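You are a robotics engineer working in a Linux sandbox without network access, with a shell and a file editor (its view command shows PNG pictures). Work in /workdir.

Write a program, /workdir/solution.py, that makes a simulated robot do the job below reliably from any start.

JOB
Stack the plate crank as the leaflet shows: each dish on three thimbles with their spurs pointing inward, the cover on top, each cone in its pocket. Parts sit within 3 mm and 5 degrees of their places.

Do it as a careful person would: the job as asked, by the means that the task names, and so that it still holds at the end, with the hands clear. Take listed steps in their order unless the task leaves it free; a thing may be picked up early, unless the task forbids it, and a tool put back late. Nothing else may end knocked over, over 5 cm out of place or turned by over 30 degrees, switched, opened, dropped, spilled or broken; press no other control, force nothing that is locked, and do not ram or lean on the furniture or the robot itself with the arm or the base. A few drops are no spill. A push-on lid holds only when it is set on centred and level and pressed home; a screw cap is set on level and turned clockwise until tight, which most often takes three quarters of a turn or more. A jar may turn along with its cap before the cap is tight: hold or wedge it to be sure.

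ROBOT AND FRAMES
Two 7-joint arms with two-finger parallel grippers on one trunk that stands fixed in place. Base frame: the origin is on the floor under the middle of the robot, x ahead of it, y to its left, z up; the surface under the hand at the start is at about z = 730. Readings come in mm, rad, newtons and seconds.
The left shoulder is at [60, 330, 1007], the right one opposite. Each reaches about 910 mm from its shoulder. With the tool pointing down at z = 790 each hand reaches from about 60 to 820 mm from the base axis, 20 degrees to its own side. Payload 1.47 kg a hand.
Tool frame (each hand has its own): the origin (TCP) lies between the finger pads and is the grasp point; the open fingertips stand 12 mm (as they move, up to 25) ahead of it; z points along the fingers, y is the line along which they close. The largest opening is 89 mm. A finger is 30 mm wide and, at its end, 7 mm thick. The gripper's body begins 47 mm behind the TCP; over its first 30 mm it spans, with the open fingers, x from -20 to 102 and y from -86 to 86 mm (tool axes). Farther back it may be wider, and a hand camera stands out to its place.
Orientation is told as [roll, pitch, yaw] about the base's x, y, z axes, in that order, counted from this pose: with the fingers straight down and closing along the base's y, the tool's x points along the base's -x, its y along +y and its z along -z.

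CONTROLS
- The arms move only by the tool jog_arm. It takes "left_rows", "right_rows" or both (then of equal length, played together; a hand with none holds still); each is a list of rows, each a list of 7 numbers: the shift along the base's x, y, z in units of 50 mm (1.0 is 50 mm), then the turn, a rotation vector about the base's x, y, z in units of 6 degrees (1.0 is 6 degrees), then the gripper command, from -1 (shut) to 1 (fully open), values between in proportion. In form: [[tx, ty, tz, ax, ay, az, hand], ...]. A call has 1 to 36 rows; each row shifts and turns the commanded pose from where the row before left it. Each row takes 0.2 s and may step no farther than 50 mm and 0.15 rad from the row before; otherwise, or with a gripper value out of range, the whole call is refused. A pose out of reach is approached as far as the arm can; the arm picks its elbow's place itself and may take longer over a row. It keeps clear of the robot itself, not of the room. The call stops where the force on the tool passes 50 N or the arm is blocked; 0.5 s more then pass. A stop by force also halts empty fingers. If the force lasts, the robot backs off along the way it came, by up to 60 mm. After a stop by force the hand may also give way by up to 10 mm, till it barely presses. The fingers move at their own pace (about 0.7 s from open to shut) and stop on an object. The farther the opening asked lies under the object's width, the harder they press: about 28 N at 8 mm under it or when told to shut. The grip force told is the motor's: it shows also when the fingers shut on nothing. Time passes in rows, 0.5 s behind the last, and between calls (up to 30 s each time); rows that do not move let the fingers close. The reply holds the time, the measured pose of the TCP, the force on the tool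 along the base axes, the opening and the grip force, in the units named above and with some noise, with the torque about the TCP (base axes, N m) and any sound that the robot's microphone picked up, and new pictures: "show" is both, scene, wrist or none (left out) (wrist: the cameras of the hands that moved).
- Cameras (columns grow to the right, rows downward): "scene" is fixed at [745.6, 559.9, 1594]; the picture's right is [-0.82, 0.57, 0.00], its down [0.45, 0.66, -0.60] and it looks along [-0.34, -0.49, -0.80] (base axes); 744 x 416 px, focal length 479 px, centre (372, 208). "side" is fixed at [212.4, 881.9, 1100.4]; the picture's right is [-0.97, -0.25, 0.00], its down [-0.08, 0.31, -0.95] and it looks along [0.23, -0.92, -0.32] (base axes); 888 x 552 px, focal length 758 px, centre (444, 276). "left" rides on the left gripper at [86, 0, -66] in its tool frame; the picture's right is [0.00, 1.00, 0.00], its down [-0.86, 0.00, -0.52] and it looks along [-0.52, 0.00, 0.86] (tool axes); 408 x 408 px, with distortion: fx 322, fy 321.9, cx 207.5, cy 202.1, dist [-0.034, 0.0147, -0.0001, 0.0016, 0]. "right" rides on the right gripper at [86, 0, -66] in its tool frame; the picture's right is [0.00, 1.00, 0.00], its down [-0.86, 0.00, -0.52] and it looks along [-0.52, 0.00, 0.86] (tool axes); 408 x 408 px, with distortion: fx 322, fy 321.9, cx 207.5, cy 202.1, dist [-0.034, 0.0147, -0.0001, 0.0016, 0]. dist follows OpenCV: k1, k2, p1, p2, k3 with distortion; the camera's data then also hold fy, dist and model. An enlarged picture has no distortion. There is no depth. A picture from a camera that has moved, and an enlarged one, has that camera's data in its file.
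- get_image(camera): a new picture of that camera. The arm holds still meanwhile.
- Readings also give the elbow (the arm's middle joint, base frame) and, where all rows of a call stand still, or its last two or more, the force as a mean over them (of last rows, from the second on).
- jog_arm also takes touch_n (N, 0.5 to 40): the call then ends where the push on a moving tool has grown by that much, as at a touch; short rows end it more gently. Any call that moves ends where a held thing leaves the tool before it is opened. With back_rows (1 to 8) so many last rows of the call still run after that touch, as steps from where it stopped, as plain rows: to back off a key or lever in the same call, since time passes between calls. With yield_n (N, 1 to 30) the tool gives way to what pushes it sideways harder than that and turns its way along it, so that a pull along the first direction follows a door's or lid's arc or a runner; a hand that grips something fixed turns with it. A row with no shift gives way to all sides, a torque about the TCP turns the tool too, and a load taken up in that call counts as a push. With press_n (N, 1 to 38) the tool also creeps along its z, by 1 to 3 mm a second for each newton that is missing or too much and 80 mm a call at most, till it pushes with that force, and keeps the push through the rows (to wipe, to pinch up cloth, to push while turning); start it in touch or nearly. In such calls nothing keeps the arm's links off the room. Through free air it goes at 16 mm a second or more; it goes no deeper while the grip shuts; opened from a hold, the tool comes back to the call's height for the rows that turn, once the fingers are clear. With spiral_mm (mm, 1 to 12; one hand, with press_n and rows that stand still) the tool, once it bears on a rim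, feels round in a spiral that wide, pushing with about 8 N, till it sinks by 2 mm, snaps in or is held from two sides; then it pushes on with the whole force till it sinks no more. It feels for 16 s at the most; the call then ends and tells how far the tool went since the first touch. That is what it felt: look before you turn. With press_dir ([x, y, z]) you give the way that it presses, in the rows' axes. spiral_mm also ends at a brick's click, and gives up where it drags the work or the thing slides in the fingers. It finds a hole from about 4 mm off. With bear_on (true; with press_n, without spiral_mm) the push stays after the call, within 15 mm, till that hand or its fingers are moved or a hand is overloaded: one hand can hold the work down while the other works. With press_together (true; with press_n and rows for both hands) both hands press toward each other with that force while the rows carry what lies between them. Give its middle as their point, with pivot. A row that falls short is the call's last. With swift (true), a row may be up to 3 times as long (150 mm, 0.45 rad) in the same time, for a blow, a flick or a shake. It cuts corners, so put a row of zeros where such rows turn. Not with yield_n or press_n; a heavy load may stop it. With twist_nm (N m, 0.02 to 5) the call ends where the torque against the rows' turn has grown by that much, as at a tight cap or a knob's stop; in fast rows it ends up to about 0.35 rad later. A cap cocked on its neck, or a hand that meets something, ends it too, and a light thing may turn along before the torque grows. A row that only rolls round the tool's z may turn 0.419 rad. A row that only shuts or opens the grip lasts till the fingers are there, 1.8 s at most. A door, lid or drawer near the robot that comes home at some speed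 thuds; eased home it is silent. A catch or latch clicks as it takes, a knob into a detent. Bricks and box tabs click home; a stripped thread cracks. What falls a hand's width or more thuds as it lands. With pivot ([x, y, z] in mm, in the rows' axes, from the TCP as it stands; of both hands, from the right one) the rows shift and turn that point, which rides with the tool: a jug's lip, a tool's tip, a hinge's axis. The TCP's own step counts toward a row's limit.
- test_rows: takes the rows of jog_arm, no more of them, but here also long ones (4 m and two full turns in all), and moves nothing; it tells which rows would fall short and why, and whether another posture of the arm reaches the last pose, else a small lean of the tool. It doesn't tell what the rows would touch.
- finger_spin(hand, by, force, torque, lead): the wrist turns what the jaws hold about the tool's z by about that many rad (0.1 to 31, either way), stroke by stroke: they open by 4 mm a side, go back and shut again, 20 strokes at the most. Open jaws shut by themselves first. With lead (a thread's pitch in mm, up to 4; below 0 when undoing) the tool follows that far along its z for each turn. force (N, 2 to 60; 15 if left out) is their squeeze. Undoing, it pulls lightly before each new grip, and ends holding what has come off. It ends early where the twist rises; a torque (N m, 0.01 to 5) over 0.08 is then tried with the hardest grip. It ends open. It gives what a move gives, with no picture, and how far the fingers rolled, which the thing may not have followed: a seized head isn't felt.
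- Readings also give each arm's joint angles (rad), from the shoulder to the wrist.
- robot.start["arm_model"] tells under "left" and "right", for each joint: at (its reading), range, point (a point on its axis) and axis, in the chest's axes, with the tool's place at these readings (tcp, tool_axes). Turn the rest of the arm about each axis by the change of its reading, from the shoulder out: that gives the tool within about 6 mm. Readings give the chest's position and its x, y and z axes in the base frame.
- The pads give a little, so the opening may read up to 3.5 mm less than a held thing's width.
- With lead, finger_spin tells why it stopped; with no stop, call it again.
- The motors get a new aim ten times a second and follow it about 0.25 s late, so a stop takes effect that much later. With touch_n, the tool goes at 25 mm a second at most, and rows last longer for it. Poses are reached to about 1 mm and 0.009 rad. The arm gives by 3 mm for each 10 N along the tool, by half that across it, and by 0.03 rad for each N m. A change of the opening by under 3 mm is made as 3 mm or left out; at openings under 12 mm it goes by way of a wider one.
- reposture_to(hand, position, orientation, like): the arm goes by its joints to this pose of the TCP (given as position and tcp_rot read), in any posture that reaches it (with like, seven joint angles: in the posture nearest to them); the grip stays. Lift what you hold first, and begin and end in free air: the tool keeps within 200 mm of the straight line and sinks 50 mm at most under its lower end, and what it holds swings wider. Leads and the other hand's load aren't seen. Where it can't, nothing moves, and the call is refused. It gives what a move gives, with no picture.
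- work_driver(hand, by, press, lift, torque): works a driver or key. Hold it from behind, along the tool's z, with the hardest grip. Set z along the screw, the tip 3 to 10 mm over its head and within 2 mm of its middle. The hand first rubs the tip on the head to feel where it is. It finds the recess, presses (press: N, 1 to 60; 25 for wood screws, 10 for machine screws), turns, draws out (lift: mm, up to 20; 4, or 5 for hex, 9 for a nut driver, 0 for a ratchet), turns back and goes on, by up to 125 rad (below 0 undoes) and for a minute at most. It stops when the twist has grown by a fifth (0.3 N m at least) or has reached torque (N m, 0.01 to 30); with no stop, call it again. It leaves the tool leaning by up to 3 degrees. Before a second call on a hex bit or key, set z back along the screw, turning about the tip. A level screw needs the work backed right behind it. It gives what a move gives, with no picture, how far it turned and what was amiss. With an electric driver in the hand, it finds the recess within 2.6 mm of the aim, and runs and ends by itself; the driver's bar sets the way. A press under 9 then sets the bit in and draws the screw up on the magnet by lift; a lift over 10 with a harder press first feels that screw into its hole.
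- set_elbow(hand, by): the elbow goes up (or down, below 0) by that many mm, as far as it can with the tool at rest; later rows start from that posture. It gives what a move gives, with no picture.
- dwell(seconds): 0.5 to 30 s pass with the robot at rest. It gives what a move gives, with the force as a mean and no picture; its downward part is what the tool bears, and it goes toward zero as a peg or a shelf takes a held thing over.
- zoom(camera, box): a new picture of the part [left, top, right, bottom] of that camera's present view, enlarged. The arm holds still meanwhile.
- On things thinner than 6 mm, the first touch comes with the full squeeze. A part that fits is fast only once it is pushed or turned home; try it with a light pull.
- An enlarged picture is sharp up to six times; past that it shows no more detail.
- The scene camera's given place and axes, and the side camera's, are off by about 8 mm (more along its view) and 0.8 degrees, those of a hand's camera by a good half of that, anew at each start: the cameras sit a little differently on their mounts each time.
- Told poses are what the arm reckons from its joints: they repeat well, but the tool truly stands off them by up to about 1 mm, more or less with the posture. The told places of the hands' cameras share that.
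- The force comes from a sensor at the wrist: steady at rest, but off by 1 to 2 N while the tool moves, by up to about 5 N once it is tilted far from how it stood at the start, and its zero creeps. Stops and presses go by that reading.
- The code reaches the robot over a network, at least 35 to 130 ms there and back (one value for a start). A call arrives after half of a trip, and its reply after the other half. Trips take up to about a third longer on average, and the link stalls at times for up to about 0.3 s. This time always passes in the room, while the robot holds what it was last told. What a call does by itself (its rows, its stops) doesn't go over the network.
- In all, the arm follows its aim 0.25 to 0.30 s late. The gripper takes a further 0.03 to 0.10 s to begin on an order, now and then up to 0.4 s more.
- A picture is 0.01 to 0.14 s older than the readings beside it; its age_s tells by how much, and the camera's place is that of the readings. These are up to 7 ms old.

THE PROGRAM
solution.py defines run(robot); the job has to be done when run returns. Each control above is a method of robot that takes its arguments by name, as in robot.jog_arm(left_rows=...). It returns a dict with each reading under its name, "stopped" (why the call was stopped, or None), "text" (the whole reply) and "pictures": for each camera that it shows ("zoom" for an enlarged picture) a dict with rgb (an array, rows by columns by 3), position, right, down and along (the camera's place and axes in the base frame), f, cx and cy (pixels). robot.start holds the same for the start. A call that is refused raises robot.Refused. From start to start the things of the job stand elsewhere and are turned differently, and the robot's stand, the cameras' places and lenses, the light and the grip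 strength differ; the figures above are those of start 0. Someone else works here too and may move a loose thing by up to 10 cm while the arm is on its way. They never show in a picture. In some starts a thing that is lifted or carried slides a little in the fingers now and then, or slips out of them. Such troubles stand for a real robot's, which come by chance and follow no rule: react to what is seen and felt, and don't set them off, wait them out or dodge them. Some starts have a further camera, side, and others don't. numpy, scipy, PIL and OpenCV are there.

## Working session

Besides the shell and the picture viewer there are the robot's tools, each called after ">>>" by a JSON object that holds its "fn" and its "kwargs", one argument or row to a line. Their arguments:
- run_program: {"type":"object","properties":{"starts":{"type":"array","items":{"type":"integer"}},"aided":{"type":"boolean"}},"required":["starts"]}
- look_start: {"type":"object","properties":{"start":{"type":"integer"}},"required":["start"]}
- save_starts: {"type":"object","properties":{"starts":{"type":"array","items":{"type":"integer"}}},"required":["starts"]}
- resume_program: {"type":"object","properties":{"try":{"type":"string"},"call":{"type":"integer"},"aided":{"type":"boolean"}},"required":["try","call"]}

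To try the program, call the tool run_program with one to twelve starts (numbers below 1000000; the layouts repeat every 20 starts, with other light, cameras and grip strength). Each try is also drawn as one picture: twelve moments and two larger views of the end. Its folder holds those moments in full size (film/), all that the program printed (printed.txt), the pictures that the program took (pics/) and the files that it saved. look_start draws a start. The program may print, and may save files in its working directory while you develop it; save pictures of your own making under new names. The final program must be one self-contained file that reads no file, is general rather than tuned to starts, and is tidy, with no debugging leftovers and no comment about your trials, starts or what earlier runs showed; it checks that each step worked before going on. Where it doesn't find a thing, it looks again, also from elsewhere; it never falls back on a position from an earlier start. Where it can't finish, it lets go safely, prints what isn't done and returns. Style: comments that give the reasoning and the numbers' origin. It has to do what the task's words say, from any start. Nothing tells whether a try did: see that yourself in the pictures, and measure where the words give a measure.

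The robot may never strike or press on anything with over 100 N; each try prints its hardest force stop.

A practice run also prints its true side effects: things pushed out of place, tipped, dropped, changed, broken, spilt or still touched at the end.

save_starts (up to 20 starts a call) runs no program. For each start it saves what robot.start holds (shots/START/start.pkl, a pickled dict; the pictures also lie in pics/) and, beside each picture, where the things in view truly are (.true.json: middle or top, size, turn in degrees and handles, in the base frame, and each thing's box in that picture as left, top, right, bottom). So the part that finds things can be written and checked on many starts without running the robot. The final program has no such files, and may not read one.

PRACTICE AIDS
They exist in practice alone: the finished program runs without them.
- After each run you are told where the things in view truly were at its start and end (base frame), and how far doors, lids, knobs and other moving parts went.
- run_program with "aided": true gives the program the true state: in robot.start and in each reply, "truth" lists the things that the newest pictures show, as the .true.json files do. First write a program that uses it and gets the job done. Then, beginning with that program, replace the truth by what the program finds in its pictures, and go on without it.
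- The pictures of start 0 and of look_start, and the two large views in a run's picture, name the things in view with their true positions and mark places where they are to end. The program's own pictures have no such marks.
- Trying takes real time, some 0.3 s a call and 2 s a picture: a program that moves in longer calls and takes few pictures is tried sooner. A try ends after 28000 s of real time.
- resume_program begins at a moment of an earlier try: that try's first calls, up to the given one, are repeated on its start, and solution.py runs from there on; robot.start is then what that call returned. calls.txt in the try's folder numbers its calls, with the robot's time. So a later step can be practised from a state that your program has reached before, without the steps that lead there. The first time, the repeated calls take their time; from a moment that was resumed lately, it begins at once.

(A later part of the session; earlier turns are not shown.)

View /workdir/pics/a.png

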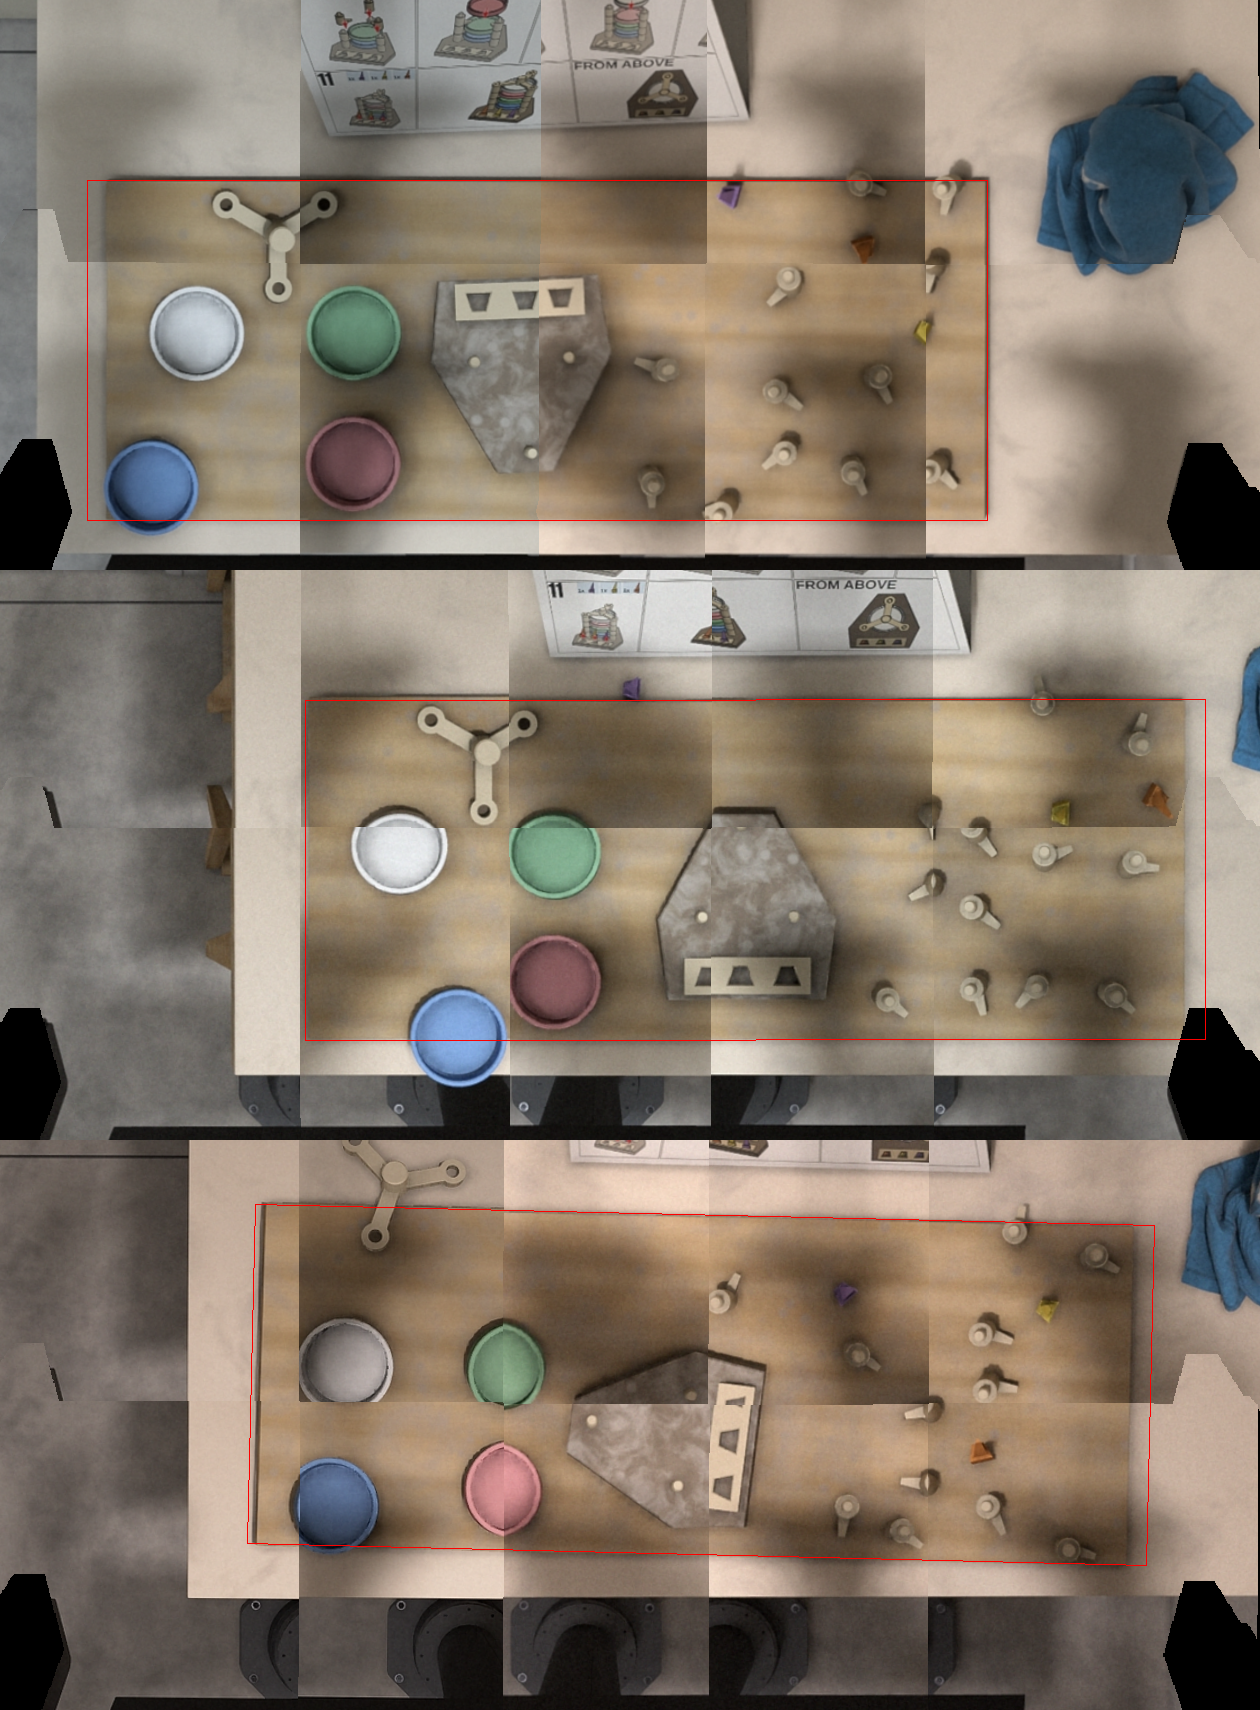

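```bash
cd /workdir && wc -l src/*.py dev/*.py && cat src/00_head.py src/10_geometry.py src/20_models.py
```

```text
    11 src/00_head.py
   167 src/10_geometry.py
   113 src/20_models.py
   286 src/30_vision.py
   157 src/40_hand.py
   131 src/50_bench.py
   109 src/60_grasps.py
   388 src/70_job.py
    57 dev/debug.py
    37 dev/explib.py
    37 dev/explibq.py
    18 dev/fit2.py
     7 dev/fit3.py
   123 dev/fitdims.py
    14 dev/hand.py
    21 dev/leaf.py
    65 dev/lib.py
    30 dev/mkres.py
    12 dev/ml.py
    12 dev/mz.py
    26 dev/ortho.py
     3 dev/sub.py
    29 dev/survey_run.py
    19 dev/t1.py
    19 dev/t2.py
    16 dev/t3.py
    14 dev/t4.py
    38 dev/t5.py
    15 dev/t6.py
    21 dev/t7.py
    24 dev/t8.py
  2019 total
import collections
import functools
import itertools

import cv2
import numpy as np
from numpy.linalg import inv, norm
from scipy.fft import fft2, ifft2
from scipy.spatial import ConvexHull
from scipy.spatial.transform import Rotation

# ----------------------------------------------------------------------------------------------
# Poses (4 x 4 matrices, mm) and solid shapes
# ----------------------------------------------------------------------------------------------

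def pose(at=(0, 0, 0), turn=np.eye(3)):
    T = np.eye(4)
    T[:3, :3], T[:3, 3] = turn, at
    return T


def turn_by(vector):
    return cv2.Rodrigues(np.asarray(vector, float))[0]


def nudged(T, step):
    """T shifted by step[:3] and turned about its own origin by step[3:], both in the outer axes."""
    return pose(T[:3, 3] + step[:3], turn_by(step[3:]) @ T[:3, :3])


def step_between(a, b):
    return np.r_[b[:3, 3] - a[:3, 3], turn_of(b[:3, :3] @ a[:3, :3].T)]


def lifted(T, mm):
    return pose((0, 0, mm)) @ T


def turn_of(matrix):
    return Rotation.from_matrix(matrix[:3, :3]).as_rotvec()


def about(axis, degrees):
    return turn_by(np.eye(3)['xyz'.index(axis)] * np.radians(degrees))


def flat(x=0.0, y=0.0, z=0.0, yaw=0.0):
    return pose((x, y, z), about('z', yaw))


def moved(T, points):
    return np.asarray(points, float) @ T[:3, :3].T + T[:3, 3]


def heading(vector):
    return np.degrees(np.arctan2(vector[1], vector[0]))


def yaw_of(T):
    return heading(T[:2, 0])


def tilt_of(T):
    return np.degrees(np.arccos(np.clip(T[2, 2], -1, 1)))


def wrap(degrees, period=360):
    return (degrees + period / 2) % period - period / 2


def apart(a, b):
    """Distance between two poses as seen from above."""
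    return norm(a[:2, 3] - b[:2, 3])


def ring(radius, z, x=0.0, y=0.0):
    """Corners of a circle, enough of them to keep the chords within 0.05 mm of it."""
    angle = np.linspace(0, 2 * np.pi, 72 if radius > 20 else 36 if radius > 6 else 24, endpoint=False)
    return np.c_[x + radius * np.cos(angle), y + radius * np.sin(angle), np.full(len(angle), z)]


def lathe(profile, x=0.0, y=0.0):
    """A convex solid of revolution from (radius, z) pairs."""
    unit = ring(profile[0][0], 0) / profile[0][0]
    return np.vstack([unit * r + (x, y, z) for r, z in profile])


def mirrored(half, z):
    """A polygon at height z from its (x, y) corners on one side of the x axis."""
    return np.array([(x, y, z) for x, y in half] + [(x, -y, z) for x, y in half[::-1]], float)


def block(xs, ys, zs):
    return np.array(list(itertools.product(xs, ys, zs)), float)


class Shape:
    """A rigid body: convex solids, plus rims (polygons drawn on a face, such as a hole's mouth).

    It keeps sample points along all edges, to be matched with pictures, and the solids' planes,
    to tell what it hides and how near things come to it.
    """

    def __init__(self, solids, rims=(), step=2.0):
        edges, planes = [], []
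        for corners in solids:
            hull = ConvexHull(corners)
            planes.append(np.unique(hull.equations.round(4), axis=0))
            for face, others in enumerate(hull.neighbors):
                for k, other in enumerate(others):
                    n1, n2 = hull.equations[[face, other], :3]
                    if other > face and n1 @ n2 < 0.9998:
                        # Facets that meet at under 20 degrees stand for a round surface.
                        edges.append((*corners[np.delete(hull.simplices[face], k)], n1, n2, n1 @ n2 > 0.94))
        for corners, normal in rims:
            edges += [(a, b, normal, normal, False) for a, b in zip(corners, np.roll(corners, 1, axis=0))]
        rows = []
        for a, b, n1, n2, smooth in edges:
            length = norm(b - a)
            count = max(1, round(length / step))
            rows += [(*(a + (b - a) * (i + 0.5) / count), *((b - a) / length), *n1, *n2, smooth, length / count)
                     for i in range(count)]
        self.planes = np.vstack(planes)
        self.first = np.cumsum([0] + [len(p) for p in planes[:-1]])
        self.corners = np.vstack(solids)
        self.middle = (self.corners.min(0) + self.corners.max(0)) / 2
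        self.half = self.corners.max(0) - self.middle
        self.radius = norm(self.corners - self.middle, axis=1).max()
        # Where two solids join flush, the seam is no edge: the face just goes on.
        rows = np.array(rows)
        points, n1, n2 = rows[:, :3], 0.1 * rows[:, 6:9], 0.1 * rows[:, 9:12]
        seam = ((np.minimum(self.depths(points + n1 - n2), self.depths(points + n2 - n1)) < -0.05)
                & (self.depths(points + n1 + n2) > 0))
        rows = rows[~seam]
        self.points, self.tangents, self.n1, self.n2 = np.split(rows[:, :12], 4, axis=1)
        self.smooth, self.lengths = rows[:, 12] > 0, rows[:, 13]

    def depths(self, points):
        """How far each point lies outside the body (a lower bound; below 0 inside it)."""
        return np.maximum.reduceat(points @ self.planes[:, :3].T + self.planes[:, 3], self.first, 1).min(1)

    def hides(self, points, eye):
        """Which of the points the body hides from the eye (all in the body's frame)."""
        hidden = np.zeros(len(points), bool)
        rays = eye - points
        nearest = np.clip(np.sum((self.middle - points) * rays, 1) / np.sum(rays * rays, 1), 0, 1)
        near = norm(points + nearest[:, None] * rays - self.middle, axis=1) < self.radius
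        if near.any():
            # The solids are shrunk by 0.1 mm so that no edge is hidden by its own faces.
            start = points[near] @ self.planes[:, :3].T + self.planes[:, 3] + 0.1
            end = self.planes[:, :3] @ eye + self.planes[:, 3] + 0.1
            cross = start / (start - end + 1e-9)
            enter = np.where(start > 0, np.where(end > 0, 2.0, cross), 0.0)
            leave = np.where((start <= 0) & (end > 0), cross, 1.0)
            hidden[near] = (np.maximum.reduceat(enter, self.first, 1)
                            < np.minimum.reduceat(leave, self.first, 1)).any(1)
        return hidden

    def seen_from(self, eye):
        """Indices of the edge samples that show from the eye: creases, and round faces' outlines."""
        rays = eye - self.points
        front1, front2 = np.sum(rays * self.n1, 1) > 0, np.sum(rays * self.n2, 1) > 0
        shown = np.flatnonzero(np.where(self.smooth, front1 != front2, front1 | front2))
        return shown[~self.hides(self.points[shown], eye)]

    def gap(self, points):
        """The least distance of the points from the body; exact enough up to 25 mm."""
        near = points[(np.abs(points - self.middle) < self.half + 25).all(1)]
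        return min(25.0, self.depths(near).min()) if len(near) else 25.0


def gap_between(a, at_a, b, at_b):
    """Two convex solids that overlap have an edge of one inside the other: try both ways."""
    if norm(moved(at_a, a.middle) - moved(at_b, b.middle)) > a.radius + b.radius + 25:
        return 25.0
    a_in_b = inv(at_b) @ at_a
    return min(b.gap(moved(a_in_b, a.points)), a.gap(moved(inv(a_in_b), b.points)))


# ----------------------------------------------------------------------------------------------
# The kit and the hand. Sizes (mm) are measured from close pictures; each part's origin is on
# its underside. Small chamfers are left out, as the edge that shows is their outer one.
# ----------------------------------------------------------------------------------------------

UP = np.array([0.0, 0.0, 1.0])
TABLE_Z, BOARD_Z = 730.0, 742.0     # the parts lie on a 12 mm board on the table
PLATE_TOP = 16.0                    # of the base: the first thimbles and the cones stand here
TIER = 30.0                         # a thimble's height without its peg
SPUR_TOP = 9.0                      # a dish rests this high above its thimbles' undersides
COLUMNS = [about('z', a) @ (58.0, 0, 0) for a in (60, 180, 300)]    # base: +x points to the rack
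POCKETS = [(85.0, y, 0.0) for y in (-44, 0, 44)]


def base_shape():
    outline = [(108.2, 80), (31, 90), (-79, 30)]
    solids = [np.vstack([mirrored(outline, 0), mirrored(outline, 14.4)])]
    solids += [lathe([(5.4, PLATE_TOP), (5.4, 21.1), (4.1, 25)], x, y) for x, y, _ in COLUMNS]
    # The rack: a bar before and behind the pockets, and the walls between them.
    heights = (PLATE_TOP, 21.7)
    solids += [block(xs, (-66.2, 66.2), heights) for xs in ((67.8, 76.6), (93.3, 102.2))]
    front = [-66.2] + [y + side * 11.5 for _, y, _ in POCKETS for side in (-1, 1)] + [66.2]
    back = [-66.2] + [y + side * 6.3 for _, y, _ in POCKETS for side in (-1, 1)] + [66.2]
    solids += [np.vstack([block([93.3], front[k:k + 2], heights), block([76.6], back[k:k + 2], heights)])
               for k in (0, 2, 4, 6)]
    return Shape(solids, step=3)


def thimble_shape():
    """The spur points along +x."""
    spur = np.vstack([block([9.6], (-5.5, 5.5), (0.2, SPUR_TOP)), block([29], (-3.05, 3.05), (6, SPUR_TOP))])
    return Shape([lathe([(11, 0), (11, 29)]), lathe([(5.6, TIER), (5.6, 35.5), (4, 39)]), spur])


def dish_shape():
    return Shape([lathe([(41.3, 0), (45, 3.7), (45, 16.5)])], [(ring(40.1, 16.5), UP)], step=4)


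def cover_shape():
    """A knob, and three arms that end in eyes for the top thimbles' pegs."""
    solids = [lathe([(12, 0), (12, 25)])]
    for x, y, _ in COLUMNS:
        arm = moved(flat(yaw=heading((x, y))), block((8, 48), (-8, 8), (0, 7.2)))
        solids += [lathe([(13, 0), (13, 8)], x, y), arm]
    return Shape(solids, [(ring(6.3, 8, x, y), UP) for x, y, _ in COLUMNS], step=3)


def cone_shape():
    """A trapezoid foot, its wide side toward +x, under a leaning three-sided spire."""
    foot = [(8, 11), (-8, 6)]
    spire = [(-6.6, 0, 15.5), (5, 7.05, 15.5), (5, -7.05, 15.5), (-2, 5.65, 57), (1.5, 7.7, 57), (1.5, 3.6, 57)]
    return Shape([np.vstack([mirrored(foot, 0), mirrored(foot, 15.5)]), np.array(spire)])


def leaflet_shape():
    """An A3 sheet on a stand, leaning back at 60 degrees; the origin is under its lower edge."""
    sheet = moved(pose((0, 0, 6), about('y', -60)), block((0, 297), (-210, 210), [0]))
    return Shape([np.vstack([sheet, sheet * (1, 1, 0)])], step=8)


def fingertips(opening):
    """How far the tips stand ahead of the TCP: the fingers swing back as they open."""
    return np.interp(opening, (24, 40, 65, 89), (25, 24.3, 20.5, 12))


def finger_solids(opening):
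    inner, tip, knuckle = opening / 2, fingertips(opening), 54 + 0.37 * opening
    root, bend = tip - 44, np.interp(opening, (0, 31, 89), (-39, -44, -66))
    one = [block((-15.5, 15.5), (inner, inner + 6.5), (root, tip)),
           block((-9, 9), (inner + 6.5, inner + 13), (root, tip - 10)),
           np.vstack([block((-14, 14), (inner + 1, inner + 13), [root]), block((-14, 14), (15, 42), [-47])]),
           np.vstack([block((-6.5, 6.5), [inner + 13], [root + 2]), block((-6.5, 6.5), [knuckle], (bend, bend - 8)),
                      block((-6.5, 6.5), [45], (-47, bend - 28))])]
    return one + [corners * (1, -1, 1) for corners in one]


@functools.lru_cache(None)
def hand_shape(opening):
    """The gripper in its tool frame: fingers, body, wrist, camera with its stay, and a box opposite."""
    return Shape(finger_solids(opening) + [
        np.vstack([block((-22, 22), (-51, 51), [-47]), block((-37, 37), (-47, 47), [-150])]),
        block((-55, 55), (-55, 55), (-300, -150)),
        np.vstack([block((74, 108), (-16, 16), (-100, -60)), block([36], (-16, 16), (-128, -116))]),
        block((-56, -32), (-17, 17), (-118, -78))], step=4)


SHAPES = {'base': base_shape(), 'thimble': thimble_shape(), 'dish': dish_shape(), 'cover': cover_shape(),
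          'cone': cone_shape(), 'leaflet': leaflet_shape(),
          'table': Shape([block((100, 1000), (-900, 900), (-30, 0))], step=500),
          'board': Shape([block((-170, 170), (-450, 450), (0, BOARD_Z - TABLE_Z))], step=5)}


class Thing:
    """A part or a piece of furniture, and where it is believed to be."""

    def __init__(self, kind, at, colour=None):
        self.kind, self.shape, self.pose, self.colour = kind, SHAPES[kind], at, colour

    def __str__(self):
        return f'{self.colour} {self.kind}' if self.colour else self.kind

    def at(self, elsewhere):
        return Thing(self.kind, elsewhere, self.colour)

    @property
    def middle(self):
        return moved(self.pose, self.shape.middle)

    @property
    def corners(self):
        return moved(self.pose, self.shape.corners)
```

```bash
cd /workdir && cat src/30_vision.py
```

```text
# ----------------------------------------------------------------------------------------------
# Vision: the parts are as pale as the board, so they are found and measured by their edges
# ----------------------------------------------------------------------------------------------

def log_colours(rgb):
    """Brightness and two colour contrasts on a log scale, so that shade doesn't weaken edges."""
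    red, green, blue = np.moveaxis(np.log(np.asarray(rgb, np.float32) + 25), -1, 0)
    return np.stack([(red + green + blue) / 3, 1.5 * (red - blue), 1.5 * green - 0.75 * (red + blue)], -1)


# The two colour contrasts of the glazes, the cones and the bare ceramic, under neutral light.
TINTS = {'blue': (-0.62, -0.02), 'green': (-0.03, 0.3), 'pink': (0.48, -0.24), 'white': (0.04, 0.0),
         'orange': (1.4, 0.08), 'yellow': (1.2, 0.4), 'purple': (-0.08, -0.36), 'ceramic': (0.33, 0.045)}


def off_colour(tint, colour):
    """Below 1 where a tint passes for the colour; shade and light shift the first contrast more."""
    return norm((tint - TINTS[colour]) / (0.4, 0.18), axis=-1)


def edge_energy(signal):
    """Per pixel: the squared gradient, and the same times cos and sin of twice its direction."""
    gx, gy = (cv2.Sobel(signal, -1, *order, scale=1 / 8) for order in ((1, 0), (0, 1)))
    xx, yy, xy = (np.einsum('ijk,ijk->ij', a, b) for a, b in ((gx, gx), (gy, gy), (gx, gy)))
    return np.dstack([xx + yy, xx - yy, 2 * xy])


def sample(image, pixels):
    return cv2.remap(image, pixels.astype(np.float32), None, cv2.INTER_LINEAR)


class View:
    """An undistorted picture from a hand's camera, with the tool's pose at that moment."""

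    def __init__(self, hand, picture):
        self.hand, self.rgb, self.f = hand, picture['rgb'], picture['f']
        self.centre = np.array([picture['cx'], picture['cy']]) - 0.5
        self.told_tool = pose(-hand.offset) @ hand.pose
        # An enlarged picture has pixels to spare: smoothing them brings out faint edges in shade.
        self.blur = max(0.9, 0.65 * self.f / hand.lens['f'])
        self.signal = log_colours(cv2.GaussianBlur(self.rgb.astype(np.float32), (0, 0), self.blur))
        self.energy = edge_energy(self.signal)
        # Usable pixels: not the picture's border, and not the fingers with 1 mm round them.
        self.usable = np.zeros(self.rgb.shape[:2], np.float32)
        self.usable[3:-3, 3:-3] = 1
        for corners in finger_solids(hand.opening):
            points = moved(inv(hand.mount), corners + np.sign(corners - corners.mean(0)) * hand.mount_doubt)
            cv2.fillConvexPoly(self.usable, cv2.convexHull(self.pixels(points).round().astype(np.int32)), 0)
        # Most pixels lie on no edge, so the median tells what noise and wood grain give.
        self.faint = 2 * np.median(self.energy[self.usable > 0, 0]) + (0.003 / self.blur) ** 2

    @property
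    def tool(self):
        return pose(self.hand.offset) @ self.told_tool

    @property
    def camera(self):
        return self.tool @ self.hand.mount

    def pixels(self, points):
        """Where points that are given in the camera's own frame show."""
        return self.f * points[..., :2] / np.maximum(points[..., 2:], 1) + self.centre

    def project(self, points):
        return self.pixels(moved(inv(self.camera), points))

    def shows(self, points):
        return sample(self.usable, self.project(np.atleast_2d(points))[None])[0] > 0.99

    def tint(self, points):
        """The two colour contrasts at these points, less the camera's colour cast."""
        return sample(self.signal, self.project(points))[..., 1:] - self.hand.cast


def camera_pose(picture):
    axes = np.array([picture['right'], picture['down'], picture['along']], float).T
    return pose(picture['position'], Rotation.from_matrix(axes).as_matrix())


class Edges:
    """What a view shows across the predicted edges of some things, up to `reach` mm either way."""

    def __init__(self, view, things, others, reach):
        camera = view.camera
        eye = camera[:3, 3]
        rows = []
        for thing in things:
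            shape = thing.shape
            shown = shape.seen_from(moved(inv(thing.pose), eye))
            points = moved(thing.pose, shape.points[shown])
            keep = view.shows(points) if len(points) else np.zeros(0, bool)
            for other in (*things, *others):
                if other is not thing and keep.any():
                    into = inv(other.pose)
                    keep[keep] = ~other.shape.hides(moved(into, points[keep]), moved(into, eye))
            rows.append(np.c_[points, shape.tangents[shown] @ thing.pose[:3, :3].T, shape.lengths[shown]][keep])
        rows = np.vstack(rows)
        self.count = len(rows)
        if not self.count:
            return
        self.points = rows[:, :3]
        local = moved(inv(camera), self.points)
        pixels = view.pixels(local)
        along = view.project(self.points + 0.1 * rows[:, 3:6]) - pixels
        self.pixel = local[:, 2] / view.f                               # mm a pixel
        self.slack = local[:, 2] / 250                                  # the arm's angles are off by 0.2 degrees
        self.lengths = rows[:, 6] * norm(along, axis=1) * self.pixel / 0.1      # as foreshortened
        along /= norm(along, axis=1)[:, None] + 1e-9
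        across = np.c_[-along[:, 1], along[:, 0]]
        # How far each edge moves across itself (mm) as the thing, or else the camera, moves.
        slope = np.c_[across, -np.sum(across * local[:, :2], 1) / local[:, 2]]
        self.slope = slope @ camera[:3, :3].T
        self.by_camera = -np.c_[slope, np.cross(local, slope)]
        self.half = int(max(2, reach / self.pixel.mean())) + 2
        steps = np.arange(-self.half, self.half + 1)
        lines = pixels[:, None] + steps[None, :, None] * across[:, None]
        energy = sum(sample(view.energy, lines + k * view.blur * along[:, None]) for k in (-1, 0, 1)) / 3
        total, cos, sin = np.moveaxis(energy, -1, 0)
        aligned = cos * (across[:, :1] ** 2 - across[:, 1:] ** 2) + sin * 2 * across[:, :1] * across[:, 1:]
        rise = np.sqrt(np.maximum(total + aligned, 0) / 2)
        before, here, after = rise[:, :-2], rise[:, 1:-1], rise[:, 2:]
        peak = (here > before) & (here >= after) & (sample(view.usable, lines[:, 1:-1]) > 0.99)
        # Strength: near 1 for a clear edge that runs the right way, 0 for one 30 degrees off.
        self.strength = peak * np.maximum((2 * aligned - total) / (total + view.faint), 0)[:, 1:-1]
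        self.offsets = (steps[1:-1] + peak * 0.5 * (before - after) / (before - 2 * here + after - 1e-9)) \
            * self.pixel[:, None]

    def by_motion(self, origin):
        return np.c_[self.slope, np.cross(self.points - origin, self.slope)]

    def support(self, shifts, width):
        """The matched length of edge for each column of shifts (mm), with a tolerance of `width`."""
        spread = max(1.0, width / self.pixel.mean())
        table = cv2.dilate(self.strength.astype(np.float32), np.ones((1, 1 + 2 * int(spread / 2 + 0.5))))
        table = np.pad(cv2.GaussianBlur(table, (2 * int(2 * spread) + 1, 1), spread / 2), ((0, 0), (1, 1)))
        index = np.clip(np.rint(shifts / self.pixel[:, None]).astype(int) + self.half, 0, 2 * self.half)
        return self.lengths @ np.take_along_axis(table, index, 1)

    def nearest(self, width):
        """For each edge sample the offset (mm) and the weight of the likeliest edge near it."""
        merit = self.strength * np.exp(-0.5 * (self.offsets / np.maximum(width, self.slack[:, None])) ** 2)
        rows, best = np.arange(self.count), merit.argmax(1)
        return self.offsets[rows, best], merit[rows, best]


def doubt(across, height, tilt, yaw):
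    """Standard deviations of a pose in the base frame's axes, from mm and degrees."""
    return np.r_[across, across, height, np.radians([tilt, tilt, yaw])]


SCATTER = np.random.default_rng(0).uniform(-1, 1, (1500, 6)) * (np.arange(1500) > 0)[:, None]


def fit(things, views, spread, others=(), reach=5.0, axes=np.eye(3), calibrate=False):
    """Moves the things, as one rigid body, until their edges lie on those in the views.

    `spread` tells how well their present pose is known (see doubt), along `axes`; `others` may
    hide them. With `calibrate` the camera's mount is corrected as well. Returns the share of
    the visible edges that are matched, and their length in mm.
    """
    prior = things[0].pose
    frame = np.kron(np.eye(2), axes)
    hand = views[0].hand

    def look(width):
        return [e for e in (Edges(view, things, others, width) for view in views) if e.count]

    def move(step):
        motion = nudged(things[0].pose, step) @ inv(things[0].pose)
        for thing in things:
            thing.pose = motion @ thing.pose

    # Parallel edges lie as little as 5 mm apart, so first try many poses at once, for the whole
    # pattern of edges; only then is each edge drawn to its nearest match.
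    edges = look(1.5 * reach)
    if edges and not calibrate:
        slopes = [e.by_motion(prior[:3, 3]) for e in edges]
        box = np.minimum(2 * spread, np.r_[[reach] * 3, [min(0.35, reach / things[0].shape.half.max())] * 3])
        best = np.zeros(6)
        for scale in (1.0, 0.35):
            trials = best + (SCATTER * box * scale) @ frame.T
            best = trials[np.argmax(sum(e.support(s @ trials.T, reach * scale / 4) for e, s in zip(edges, slopes)))]
        move(best)
    widths = [reach / k for k in (1, 1, 1.5, 2, 3, 5, 8)] if calibrate else [reach / 4, reach / 6]
    for width in [max(w, 0.5) for w in widths] + [0.5, 0.5]:
        edges = look(2.5 * width)
        if not edges:
            return 0.0, 0.0
        slopes = np.vstack([np.c_[e.by_motion(things[0].pose[:3, 3]) @ frame, e.by_camera] for e in edges])
        offsets, merits = np.hstack([e.nearest(width) for e in edges])
        lengths, slack = np.hstack([(e.lengths, e.slack) for e in edges])
        # Every 5 mm of edge counts as one reading, the better the nearer it is to the camera.
        weights = merits * lengths / 5 / (0.7 * slack) ** 2
        strayed = np.r_[frame.T @ step_between(prior, things[0].pose),
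                        calibrate * step_between(np.eye(4), inv(hand.told_mount) @ hand.mount)]
        stiffness = np.r_[spread, doubt(5, 10, 0.5, 0.5) * (1 if calibrate else 1e-5)] ** -2.0
        step = np.zeros(12)
        for _ in range(4):
            robust = weights / (1 + ((slopes @ step - offsets) / np.maximum(width, slack)) ** 2)
            step = np.linalg.solve(slopes.T @ (slopes * robust[:, None]) + np.diag(stiffness),
                                   slopes.T @ (robust * offsets) - stiffness * strayed)
        move(frame @ step[:6])
        if calibrate:
            hand.mount = hand.mount @ nudged(np.eye(4), step[6:])
    return merits @ lengths / lengths.sum(), lengths.sum()


class Plan:
    """Views redrawn as seen from straight above, one layer for each height, and merged.

    An edge falls on the same cell in all views only in the layer of its true height, so a part's
    outline can be searched for anywhere by shifting and adding layers.
    """

    def __init__(self, views, xs, ys, cell):
        self.views, self.cell, self.layers = views, cell, {}
        self.grid = np.stack(np.meshgrid(np.arange(*xs, cell), np.arange(*ys, cell)), -1)

    def redrawn(self, z):
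        for view in self.views:
            pixels = view.project(np.dstack([self.grid, np.full(self.grid.shape[:2], z)]))
            usable = cv2.erode(np.uint8(sample(view.usable, pixels) > 0.99), np.ones((3, 3)))
            if usable.any():
                blur = max(0.3, 0.4 * self.cell * view.f / (view.camera[2, 3] - z))
                yield sample(cv2.GaussianBlur(view.signal, (0, 0), blur), pixels), usable

    def layer(self, z):
        """cos and sin of twice the edges' direction, scaled by how clear they are."""
        if z not in self.layers:
            field, count = np.zeros(self.grid.shape, np.float32), np.zeros(self.grid.shape[:2], np.float32)
            for signal, usable in self.redrawn(z):
                energy = edge_energy(signal)
                field += energy[..., 1:] * (usable / (energy[..., 0] + 0.015 ** 2))[..., None]
                count += usable
            field = cv2.GaussianBlur(field / np.maximum(count, 1)[..., None], (0, 0), 0.7)
            self.layers[z] = field[..., 0] - 1j * field[..., 1]
        return self.layers[z]

    def tinted(self, z, colours):
        """The cells that show one of these colours at height z, or lie within 6 mm of one that does."""
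        points = np.dstack([self.grid, np.full(self.grid.shape[:2], z)])
        found = np.zeros(self.grid.shape[:2], np.uint8)
        for view in self.views:
            tint, usable = view.tint(points), sample(view.usable, view.project(points)) > 0.99
            for colour in colours:
                found |= usable & (off_colour(tint, colour) < 1)
        return cv2.dilate(cv2.erode(found, np.ones((2, 2))), np.ones((2 * int(6 / self.cell) + 1,) * 2)) > 0

    def search(self, kind, rests, yaws, count, ground):
        """The `count` best poses for a thing that rests in one of the given ways, best first.

        `ground` gives the height that it would rest on, for all cells or for each; nan rules one out.
        """
        shape, size = SHAPES[kind], self.grid.shape[:2]
        pad = int(shape.radius / self.cell) + 1
        padded = [cv2.getOptimalDFTSize(n + pad) for n in size]
        spectra = {}
        best, which, tried = np.full(size, -1.0, np.float32), np.zeros(size, int), []
        ground = np.broadcast_to(ground, size)
        for rest, level in itertools.product(rests, np.unique(ground[np.isfinite(ground)])):
            rest = lifted(rest, level)
            shown = shape.seen_from(moved(inv(rest), moved(rest, shape.middle) + (0, 0, 400)))
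            shown = shown[np.abs(shape.tangents[shown] @ rest[2, :3]) < 0.5]
            heights = 4 * np.rint(moved(rest, shape.points[shown])[:, 2] / 4)
            for yaw in yaws:
                at = flat(yaw=yaw) @ rest
                cells = np.rint(moved(at, shape.points[shown])[:, :2] / self.cell).astype(int)
                tangents = shape.tangents[shown] @ at[:2, :3].T
                votes = -shape.lengths[shown] * np.exp(2j * np.arctan2(tangents[:, 1], tangents[:, 0]))
                total = 0
                for z in np.unique(heights):
                    if z not in spectra:
                        spectra[z] = fft2(self.layer(z), padded)
                    stamp, here = np.zeros(padded, np.complex64), heights == z
                    np.add.at(stamp, (-cells[here, 1] % padded[0], -cells[here, 0] % padded[1]), votes[here])
                    total = total + spectra[z] * fft2(stamp)
                score = ifft2(total).real[:size[0], :size[1]] / shape.lengths[shown].sum()
                score[ground != level] = -1
                which[score > best] = len(tried)
                best = np.maximum(best, score)
                tried.append(at)
        peaks = np.argwhere((best == cv2.dilate(best, np.ones((9, 9)))) & (best > 0))
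        peaks = sorted(map(tuple, peaks), key=lambda p: -best[p])[:count]
        return [(best[p], pose((*self.grid[p], 0)) @ tried[which[p]]) for p in peaks]
```

```bash
cd /workdir && cat src/40_hand.py src/50_bench.py
```

```text
# ----------------------------------------------------------------------------------------------
# Moving a hand
# ----------------------------------------------------------------------------------------------

DOWN = np.diag([-1.0, 1.0, -1.0])       # the tool's axes at zero roll, pitch and yaw
OPEN = 89.0


class Trouble(Exception):
    """A step didn't work; the message says what was seen or felt."""


def tool_pose(at, yaw, lean=(0.0, 0.0, 0.0)):
    """Fingers down, turned by yaw about the vertical, then tipped by the rotation vector `lean`."""
    return pose(at, turn_by(lean) @ about('z', yaw) @ DOWN)


def yaw_and_lean(tool):
    axis = np.cross(-UP, tool[:3, 2])
    lean = axis * np.arctan2(norm(axis), -tool[2, 2]) / (norm(axis) + 1e-12)
    return yaw_of(turn_by(-lean) @ tool[:3, :3] @ DOWN), lean


class Hand:
    def __init__(self, robot, side):
        self.robot, self.side = robot, side
        self.sign = 1 if side == 'left' else -1
        start = robot.start
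        self.shoulder = np.add(start['chest position'], start['arm_model'][side]['point'][1])
        self.offset = np.zeros(3)       # added to told positions, so that both arms agree on the base
        self.cast = np.zeros(2)         # of its camera's colours
        self.command = 1.0              # the gripper's
        self.read(start)
        self.aim = self.pose            # the commanded pose, from which the next rows count
        self.lens = start['pictures'][side]
        self.told_mount = inv(self.pose) @ camera_pose(self.lens)
        self.mount, self.mount_doubt = self.told_mount, 4.0

    def read(self, reply):
        def own(name):
            return reply[f'{self.side}_{name}']
        turn = Rotation.from_euler('xyz', own('tcp_rot')).as_matrix() @ DOWN
        self.pose = pose(self.offset + own('position'), turn)
        self.opening, self.force = own('opening'), np.array(own('wrist_force'))
        self.last_joint = np.degrees(own('joint angles')[6])
        return reply['stopped']

    def shift(self, by):
        self.offset = self.offset + by
        self.pose, self.aim = pose(by) @ self.pose, pose(by) @ self.aim

    def bearing(self, at):
        return heading(at[:2] - self.shoulder[:2])

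    def twist(self, tool):
        """The last joint's angle, near enough: 0 with the camera on the side away from the shoulder."""
        return wrap(yaw_and_lean(tool)[0] - self.bearing(tool[:3, 3]) - 180)

    def stretch(self, tool):
        """From the shoulder to the wrist's bend, which lies 247 mm behind the TCP and 76 mm aside."""
        x, y, z = moved(inv(tool), self.shoulder)
        return np.hypot(np.hypot(x, y) - 76, z + 247)

    def strain(self, tool):
        """How awkward a pose is for the arm: 0 for an easy one, infinite for one not to be tried."""
        twist, stretch = abs(self.twist(tool)), self.stretch(tool)
        lean = np.degrees(norm(yaw_and_lean(tool)[1]))
        # The last joint ends at 175 degrees, and the straight arm measures 649 mm.
        if twist > 152 or stretch > 635 or lean > 66:
            return np.inf
        return (max(0, twist - 90) / 50) ** 2 + (max(0, stretch - 540) / 70) ** 2 + (lean / 30) ** 2

    def path(self, start, goal, shares):
        """Poses on the straight way between two, never turning through the last joint's stop."""
        a, b = (np.r_[tool[:3, 3], self.twist(tool), yaw_and_lean(tool)[1]] for tool in (start, goal))
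        if start is self.aim:
            # Close to the stop, only the joint's own reading tells which side of it the hand is on.
            a[3] = self.sign * self.last_joint + wrap(a[3] - self.sign * self.last_joint)
        states = [a + (b - a) * share for share in shares]
        return [tool_pose(s[:3], s[3] + self.bearing(s) + 180, s[4:]) for s in states]

    def rows(self, goals, stride=45.0, turn=0.14):
        rows = []
        for start, goal in zip([self.aim] + goals, goals):
            def steps(shares):
                path = self.path(start, goal, shares)
                return np.array([step_between(*pair) for pair in zip(path, path[1:])])

            shift = norm(goal[:3, 3] - start[:3, 3])
            angle = 16 * norm(steps(np.linspace(0, 1, 17))[:, 3:], axis=1).max()
            # A short last step, 3 mm or one degree, lets the arm come to rest before the call ends.
            last = 1 / max(shift / min(3, stride), np.degrees(angle), 1)
            count = int(np.ceil(max(shift / stride, angle / turn) * (1 - last))) if last < 0.5 else 0
            shares = np.r_[np.linspace(0, 1 - last, count + 1), 1]
            rows += [[*step[:3] / 50, *np.degrees(step[3:]) / 6, self.command] for step in steps(shares)]
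        return np.array(rows).tolist()

    def jog(self, rows, **options):
        for first in range(0, len(rows), 36):
            part = rows[first:first + 36]
            stopped = self.read(self.robot.jog_arm(**{f'{self.side}_rows': part}, **options))
            for row in part:
                self.aim = nudged(self.aim, np.r_[np.multiply(row[:3], 50), np.radians(row[3:6]) * 6])
            # The arm rests up to 1 mm off its aim, anew after each move. Counting from the reading
            # would pass that on to the next move, so the reading only draws the aim toward it.
            miss = step_between(self.aim, self.pose)
            self.aim = nudged(self.aim, miss * (1 if stopped or norm(miss[:3]) > 2 or norm(miss[3:]) > 0.015 else 0.3))
            if stopped:
                return stopped
        return None

    def can_follow(self, goals):
        reply = self.robot.test_rows(**{f'{self.side}_rows': self.rows(goals, 500, 0.8)[:36]})
        return not reply.get(f'{self.side} hand would fall short')

    def move(self, goal, opening=None, exact=True):
        """A move through free air; the fingers go to `opening` on the way."""
        if opening is not None:
            self.set_command(opening)
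        stopped = self.jog(self.rows([goal]))
        miss = step_between(self.pose, goal)
        if stopped or exact and (norm(miss[:3]) > 4 or norm(miss[3:]) > 0.04):
            raise Trouble(f'the {self.side} hand ended {norm(miss[:3]):.0f} mm from its goal'
                          f' ({stopped or "out of reach"})')

    def feel(self, goal, newtons, stride):
        """A slow move that ends at a touch; returns whether there was one."""
        return bool(self.jog(self.rows([goal], stride), touch_n=newtons))

    def set_command(self, opening):
        self.command = float(np.clip((opening + 0.6) / 44.8 - 1, -1, 1))     # a line through the readings

    def fingers(self, opening):
        self.set_command(opening)
        self.jog([[0.0] * 6 + [self.command]])

    def facing(self, point, distance, yaw, tip=0.0):
        """The tool pose that has the point in mid picture; tipped by 31 degrees, it looks straight down."""
        turn = about('z', yaw) @ DOWN @ about('y', tip)
        return pose(point - turn @ moved(self.told_mount, (0, 0, distance)), turn)

    def look(self, points=None, margin=8.0):
        """A view of these points and `margin` mm round them, or the camera's whole view."""
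        box = [0, 0, 408, 408]
        if points is not None:
            local = moved(inv(self.pose @ self.mount), points)
            depth = np.maximum(local[:, 2:], 30)
            lens = self.lens
            pixels = lens['f'] * local[:, :2] / depth + (lens['cx'], lens['cy'])
            low, high = np.clip(pixels.min(0), 0, 408), np.clip(pixels.max(0), 0, 408)
            # Enlarging past four times adds blur and grain rather than detail.
            half = int(np.clip((high - low).max() / 2 + margin * lens['f'] / depth.mean(), 51, 204))
            u, v = np.clip((low + high) / 2, half, 408 - half).astype(int).tolist()
            box = [u - half, v - half, u + half, v + half]
        return View(self, self.robot.zoom(camera=self.side, box=box)['pictures']['zoom'])


# ----------------------------------------------------------------------------------------------
# What lies where
# ----------------------------------------------------------------------------------------------

DISHES = ('blue', 'green', 'pink', 'white')     # from the bottom up, as in the leaflet's steps
CONES = ('orange', 'yellow', 'purple')          # from left to right, seen from the rack's side
WORK_AREA = (170, 820), (-700, 560)             # the part of the table that the hands can reach
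UPRIGHT = [np.eye(4)]

# How to search for each kind: the cell's size (mm), the yaws to try, how many the kit has, their
# colours, and the least share of matched edges that counts as a find.
Search = collections.namedtuple('Search', 'cell yaws count colours share')
SEARCHES = {'dish': Search(2.5, [0], 4, DISHES, 0.45),
            'cover': Search(2.5, range(0, 120, 5), 1, (), 0.3),
            'cone': Search(1.5, range(0, 360, 15), 3, CONES, 0.15),
            'thimble': Search(1.5, range(0, 360, 15), 12, (), 0.24)}


def colour_of(thing, views):
    """The nearest of the colours that this kind comes in, or None if it looks like none of them."""
    patch = moved(thing.pose, ring(25, 5) if thing.kind == 'dish' else ring(3, 15))
    tints = [np.median(view.tint(patch[None])[0], axis=0) for view in views if view.shows(patch).all()]
    if not tints:
        return None
    off = {colour: off_colour(np.median(tints, axis=0), colour) for colour in SEARCHES[thing.kind].colours}
    return min(off, key=off.get) if min(off.values()) < 1.5 else None


def find_one(kind, views, area, yaws, level, reach):
    """The best match for a large thing that lies level."""
    found = []
    for _, at in Plan(views, *area, 4.0).search(kind, UPRIGHT, yaws, 3, level):
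        thing = Thing(kind, at)
        share, length = fit([thing], views, doubt(reach, 0.05, 0.02, 3), reach=reach)
        found.append((share * min(1, length / 500), thing))
    return max(found, key=lambda pair: pair[0], default=(0, None))


class Bench:
    """The things on the table."""

    def __init__(self):
        self.table = Thing('table', flat(z=TABLE_Z))
        self.board = self.leaflet = self.base = None
        self.stacked, self.loose = [], []

    @property
    def stack(self):
        return [self.base] + self.stacked

    def standing(self, but=None):
        """All that stands on the table and the board, and may hide a part."""
        return [t for t in (self.leaflet, *self.stack, *self.loose) if t is not None and t is not but]

    def move_stack(self, base_pose):
        motion = base_pose @ inv(self.base.pose)
        for thing in self.stack:
            thing.pose = motion @ thing.pose

    def inside_board(self, points):
        """How far within the board's outline these points lie, seen from above."""
        local = (points[..., :2] - self.board.pose[:2, 3]) @ self.board.pose[:2, :2]
        return (self.board.shape.half[:2] - np.abs(local)).min(-1)

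    def level(self, points):
        return np.where(self.inside_board(points) > 0, BOARD_Z, TABLE_Z)

    def settle(self, thing):
        """Stands a part level where it has to be so; returns how well its pose is then known."""
        yaw = 0.01 if thing.kind == 'dish' else 8
        small = thing.kind in ('thimble', 'cone')
        if thing.pose[2, 3] > BOARD_Z + 10:
            return doubt(2, 1, 2, yaw)
        if tilt_of(thing.pose) < 8 and (small or self.inside_board(thing.corners).min() > -15):
            thing.pose = flat(*thing.pose[:2, 3], self.level(thing.pose[:3, 3]), yaw_of(thing.pose))
            return doubt(3, 0.7, 0.3, yaw)
        return doubt(3, 3, 4, yaw)          # a dish or the cover may tip over the board's edge

    def gaps(self, shape, at, but=None):
        things = [t for t in (self.table, self.board, *self.standing(but)) if t is not None]
        return np.array([gap_between(shape, at, t.shape, t.pose) for t in things])

    def take_stock(self, views, area):
        """Finds the loose parts in this area afresh; the large ones first, as they rule out the rest."""
        (x0, x1), (y0, y1) = area
        self.loose = [t for t in self.loose if not (x0 < t.pose[0, 3] < x1 and y0 < t.pose[1, 3] < y1)]
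        plans = {}
        for kind, how in SEARCHES.items():
            known = [t for t in self.stacked + self.loose if t.kind == kind]
            missing, colours = how.count - len(known), set(how.colours) - {t.colour for t in known}
            if missing <= 0:
                continue
            if how.cell not in plans:
                plans[how.cell] = Plan(views, (x0 - 50, x1 + 50), (y0 - 50, y1 + 50), how.cell)
            plan = plans[how.cell]
            ground = self.level(plan.grid)
            for thing in (self.leaflet, self.base):
                outline = np.rint((thing.corners[:, :2] - plan.grid[0, 0]) / plan.cell).astype(np.int32)
                cv2.fillConvexPoly(ground, cv2.convexHull(outline), np.nan)
            if kind == 'cone':
                ground[~plan.tinted(BOARD_Z + 8, colours)] = np.nan
            found = []
            for _, at in plan.search(kind, UPRIGHT, how.yaws, 2 * missing + 8, ground):
                thing = Thing(kind, at)
                if not self.overlaps(thing):
                    near = [t for t in self.standing() if apart(t.pose, at) < 150]
                    share, length = fit([thing], views, self.settle(thing), near, 2.5 * how.cell)
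                    found.append((share * min(1, length / 100), thing))
            for share, thing in sorted(found, key=lambda pair: -pair[0]):
                thing.colour = colour_of(thing, views) if how.colours else None
                if (missing and share > how.share and not self.overlaps(thing)
                        and (thing.colour in colours or not how.colours)):
                    self.loose.append(thing)
                    colours.discard(thing.colour)
                    missing -= 1

    def overlaps(self, thing):
        return any(gap_between(thing.shape, thing.pose, t.shape, t.pose) < -2.5 or norm(t.middle - thing.middle) < 8
                   for t in self.standing(thing))

    def free_spots(self, thing, near):
        """Level poses on the board where a hand has room round this part, the nearest first."""
        spots = moved(self.board.pose, [(x, y, 0) for x in range(-125, 126, 25) for y in range(-400, 401, 25)])
        spots = spots[self.inside_board(spots) > thing.shape.half[:2].max() + 10]
        room = np.min([norm(spots[:, None, :2] - t.corners[::3, :2], axis=2).min(1) - 45 * (t is self.base)
                       for t in self.standing(thing)], axis=0) - thing.shape.half[:2].max()
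        room[norm(spots[:, :2] - self.base.middle[:2], axis=1) < 150] = -100
        order = np.argsort(norm(spots[:, :2] - near[:2], axis=1) + 10 * np.maximum(0, 50 - room))
        return [flat(*spots[k, :2], BOARD_Z) for k in order if room[k] > 10]
```

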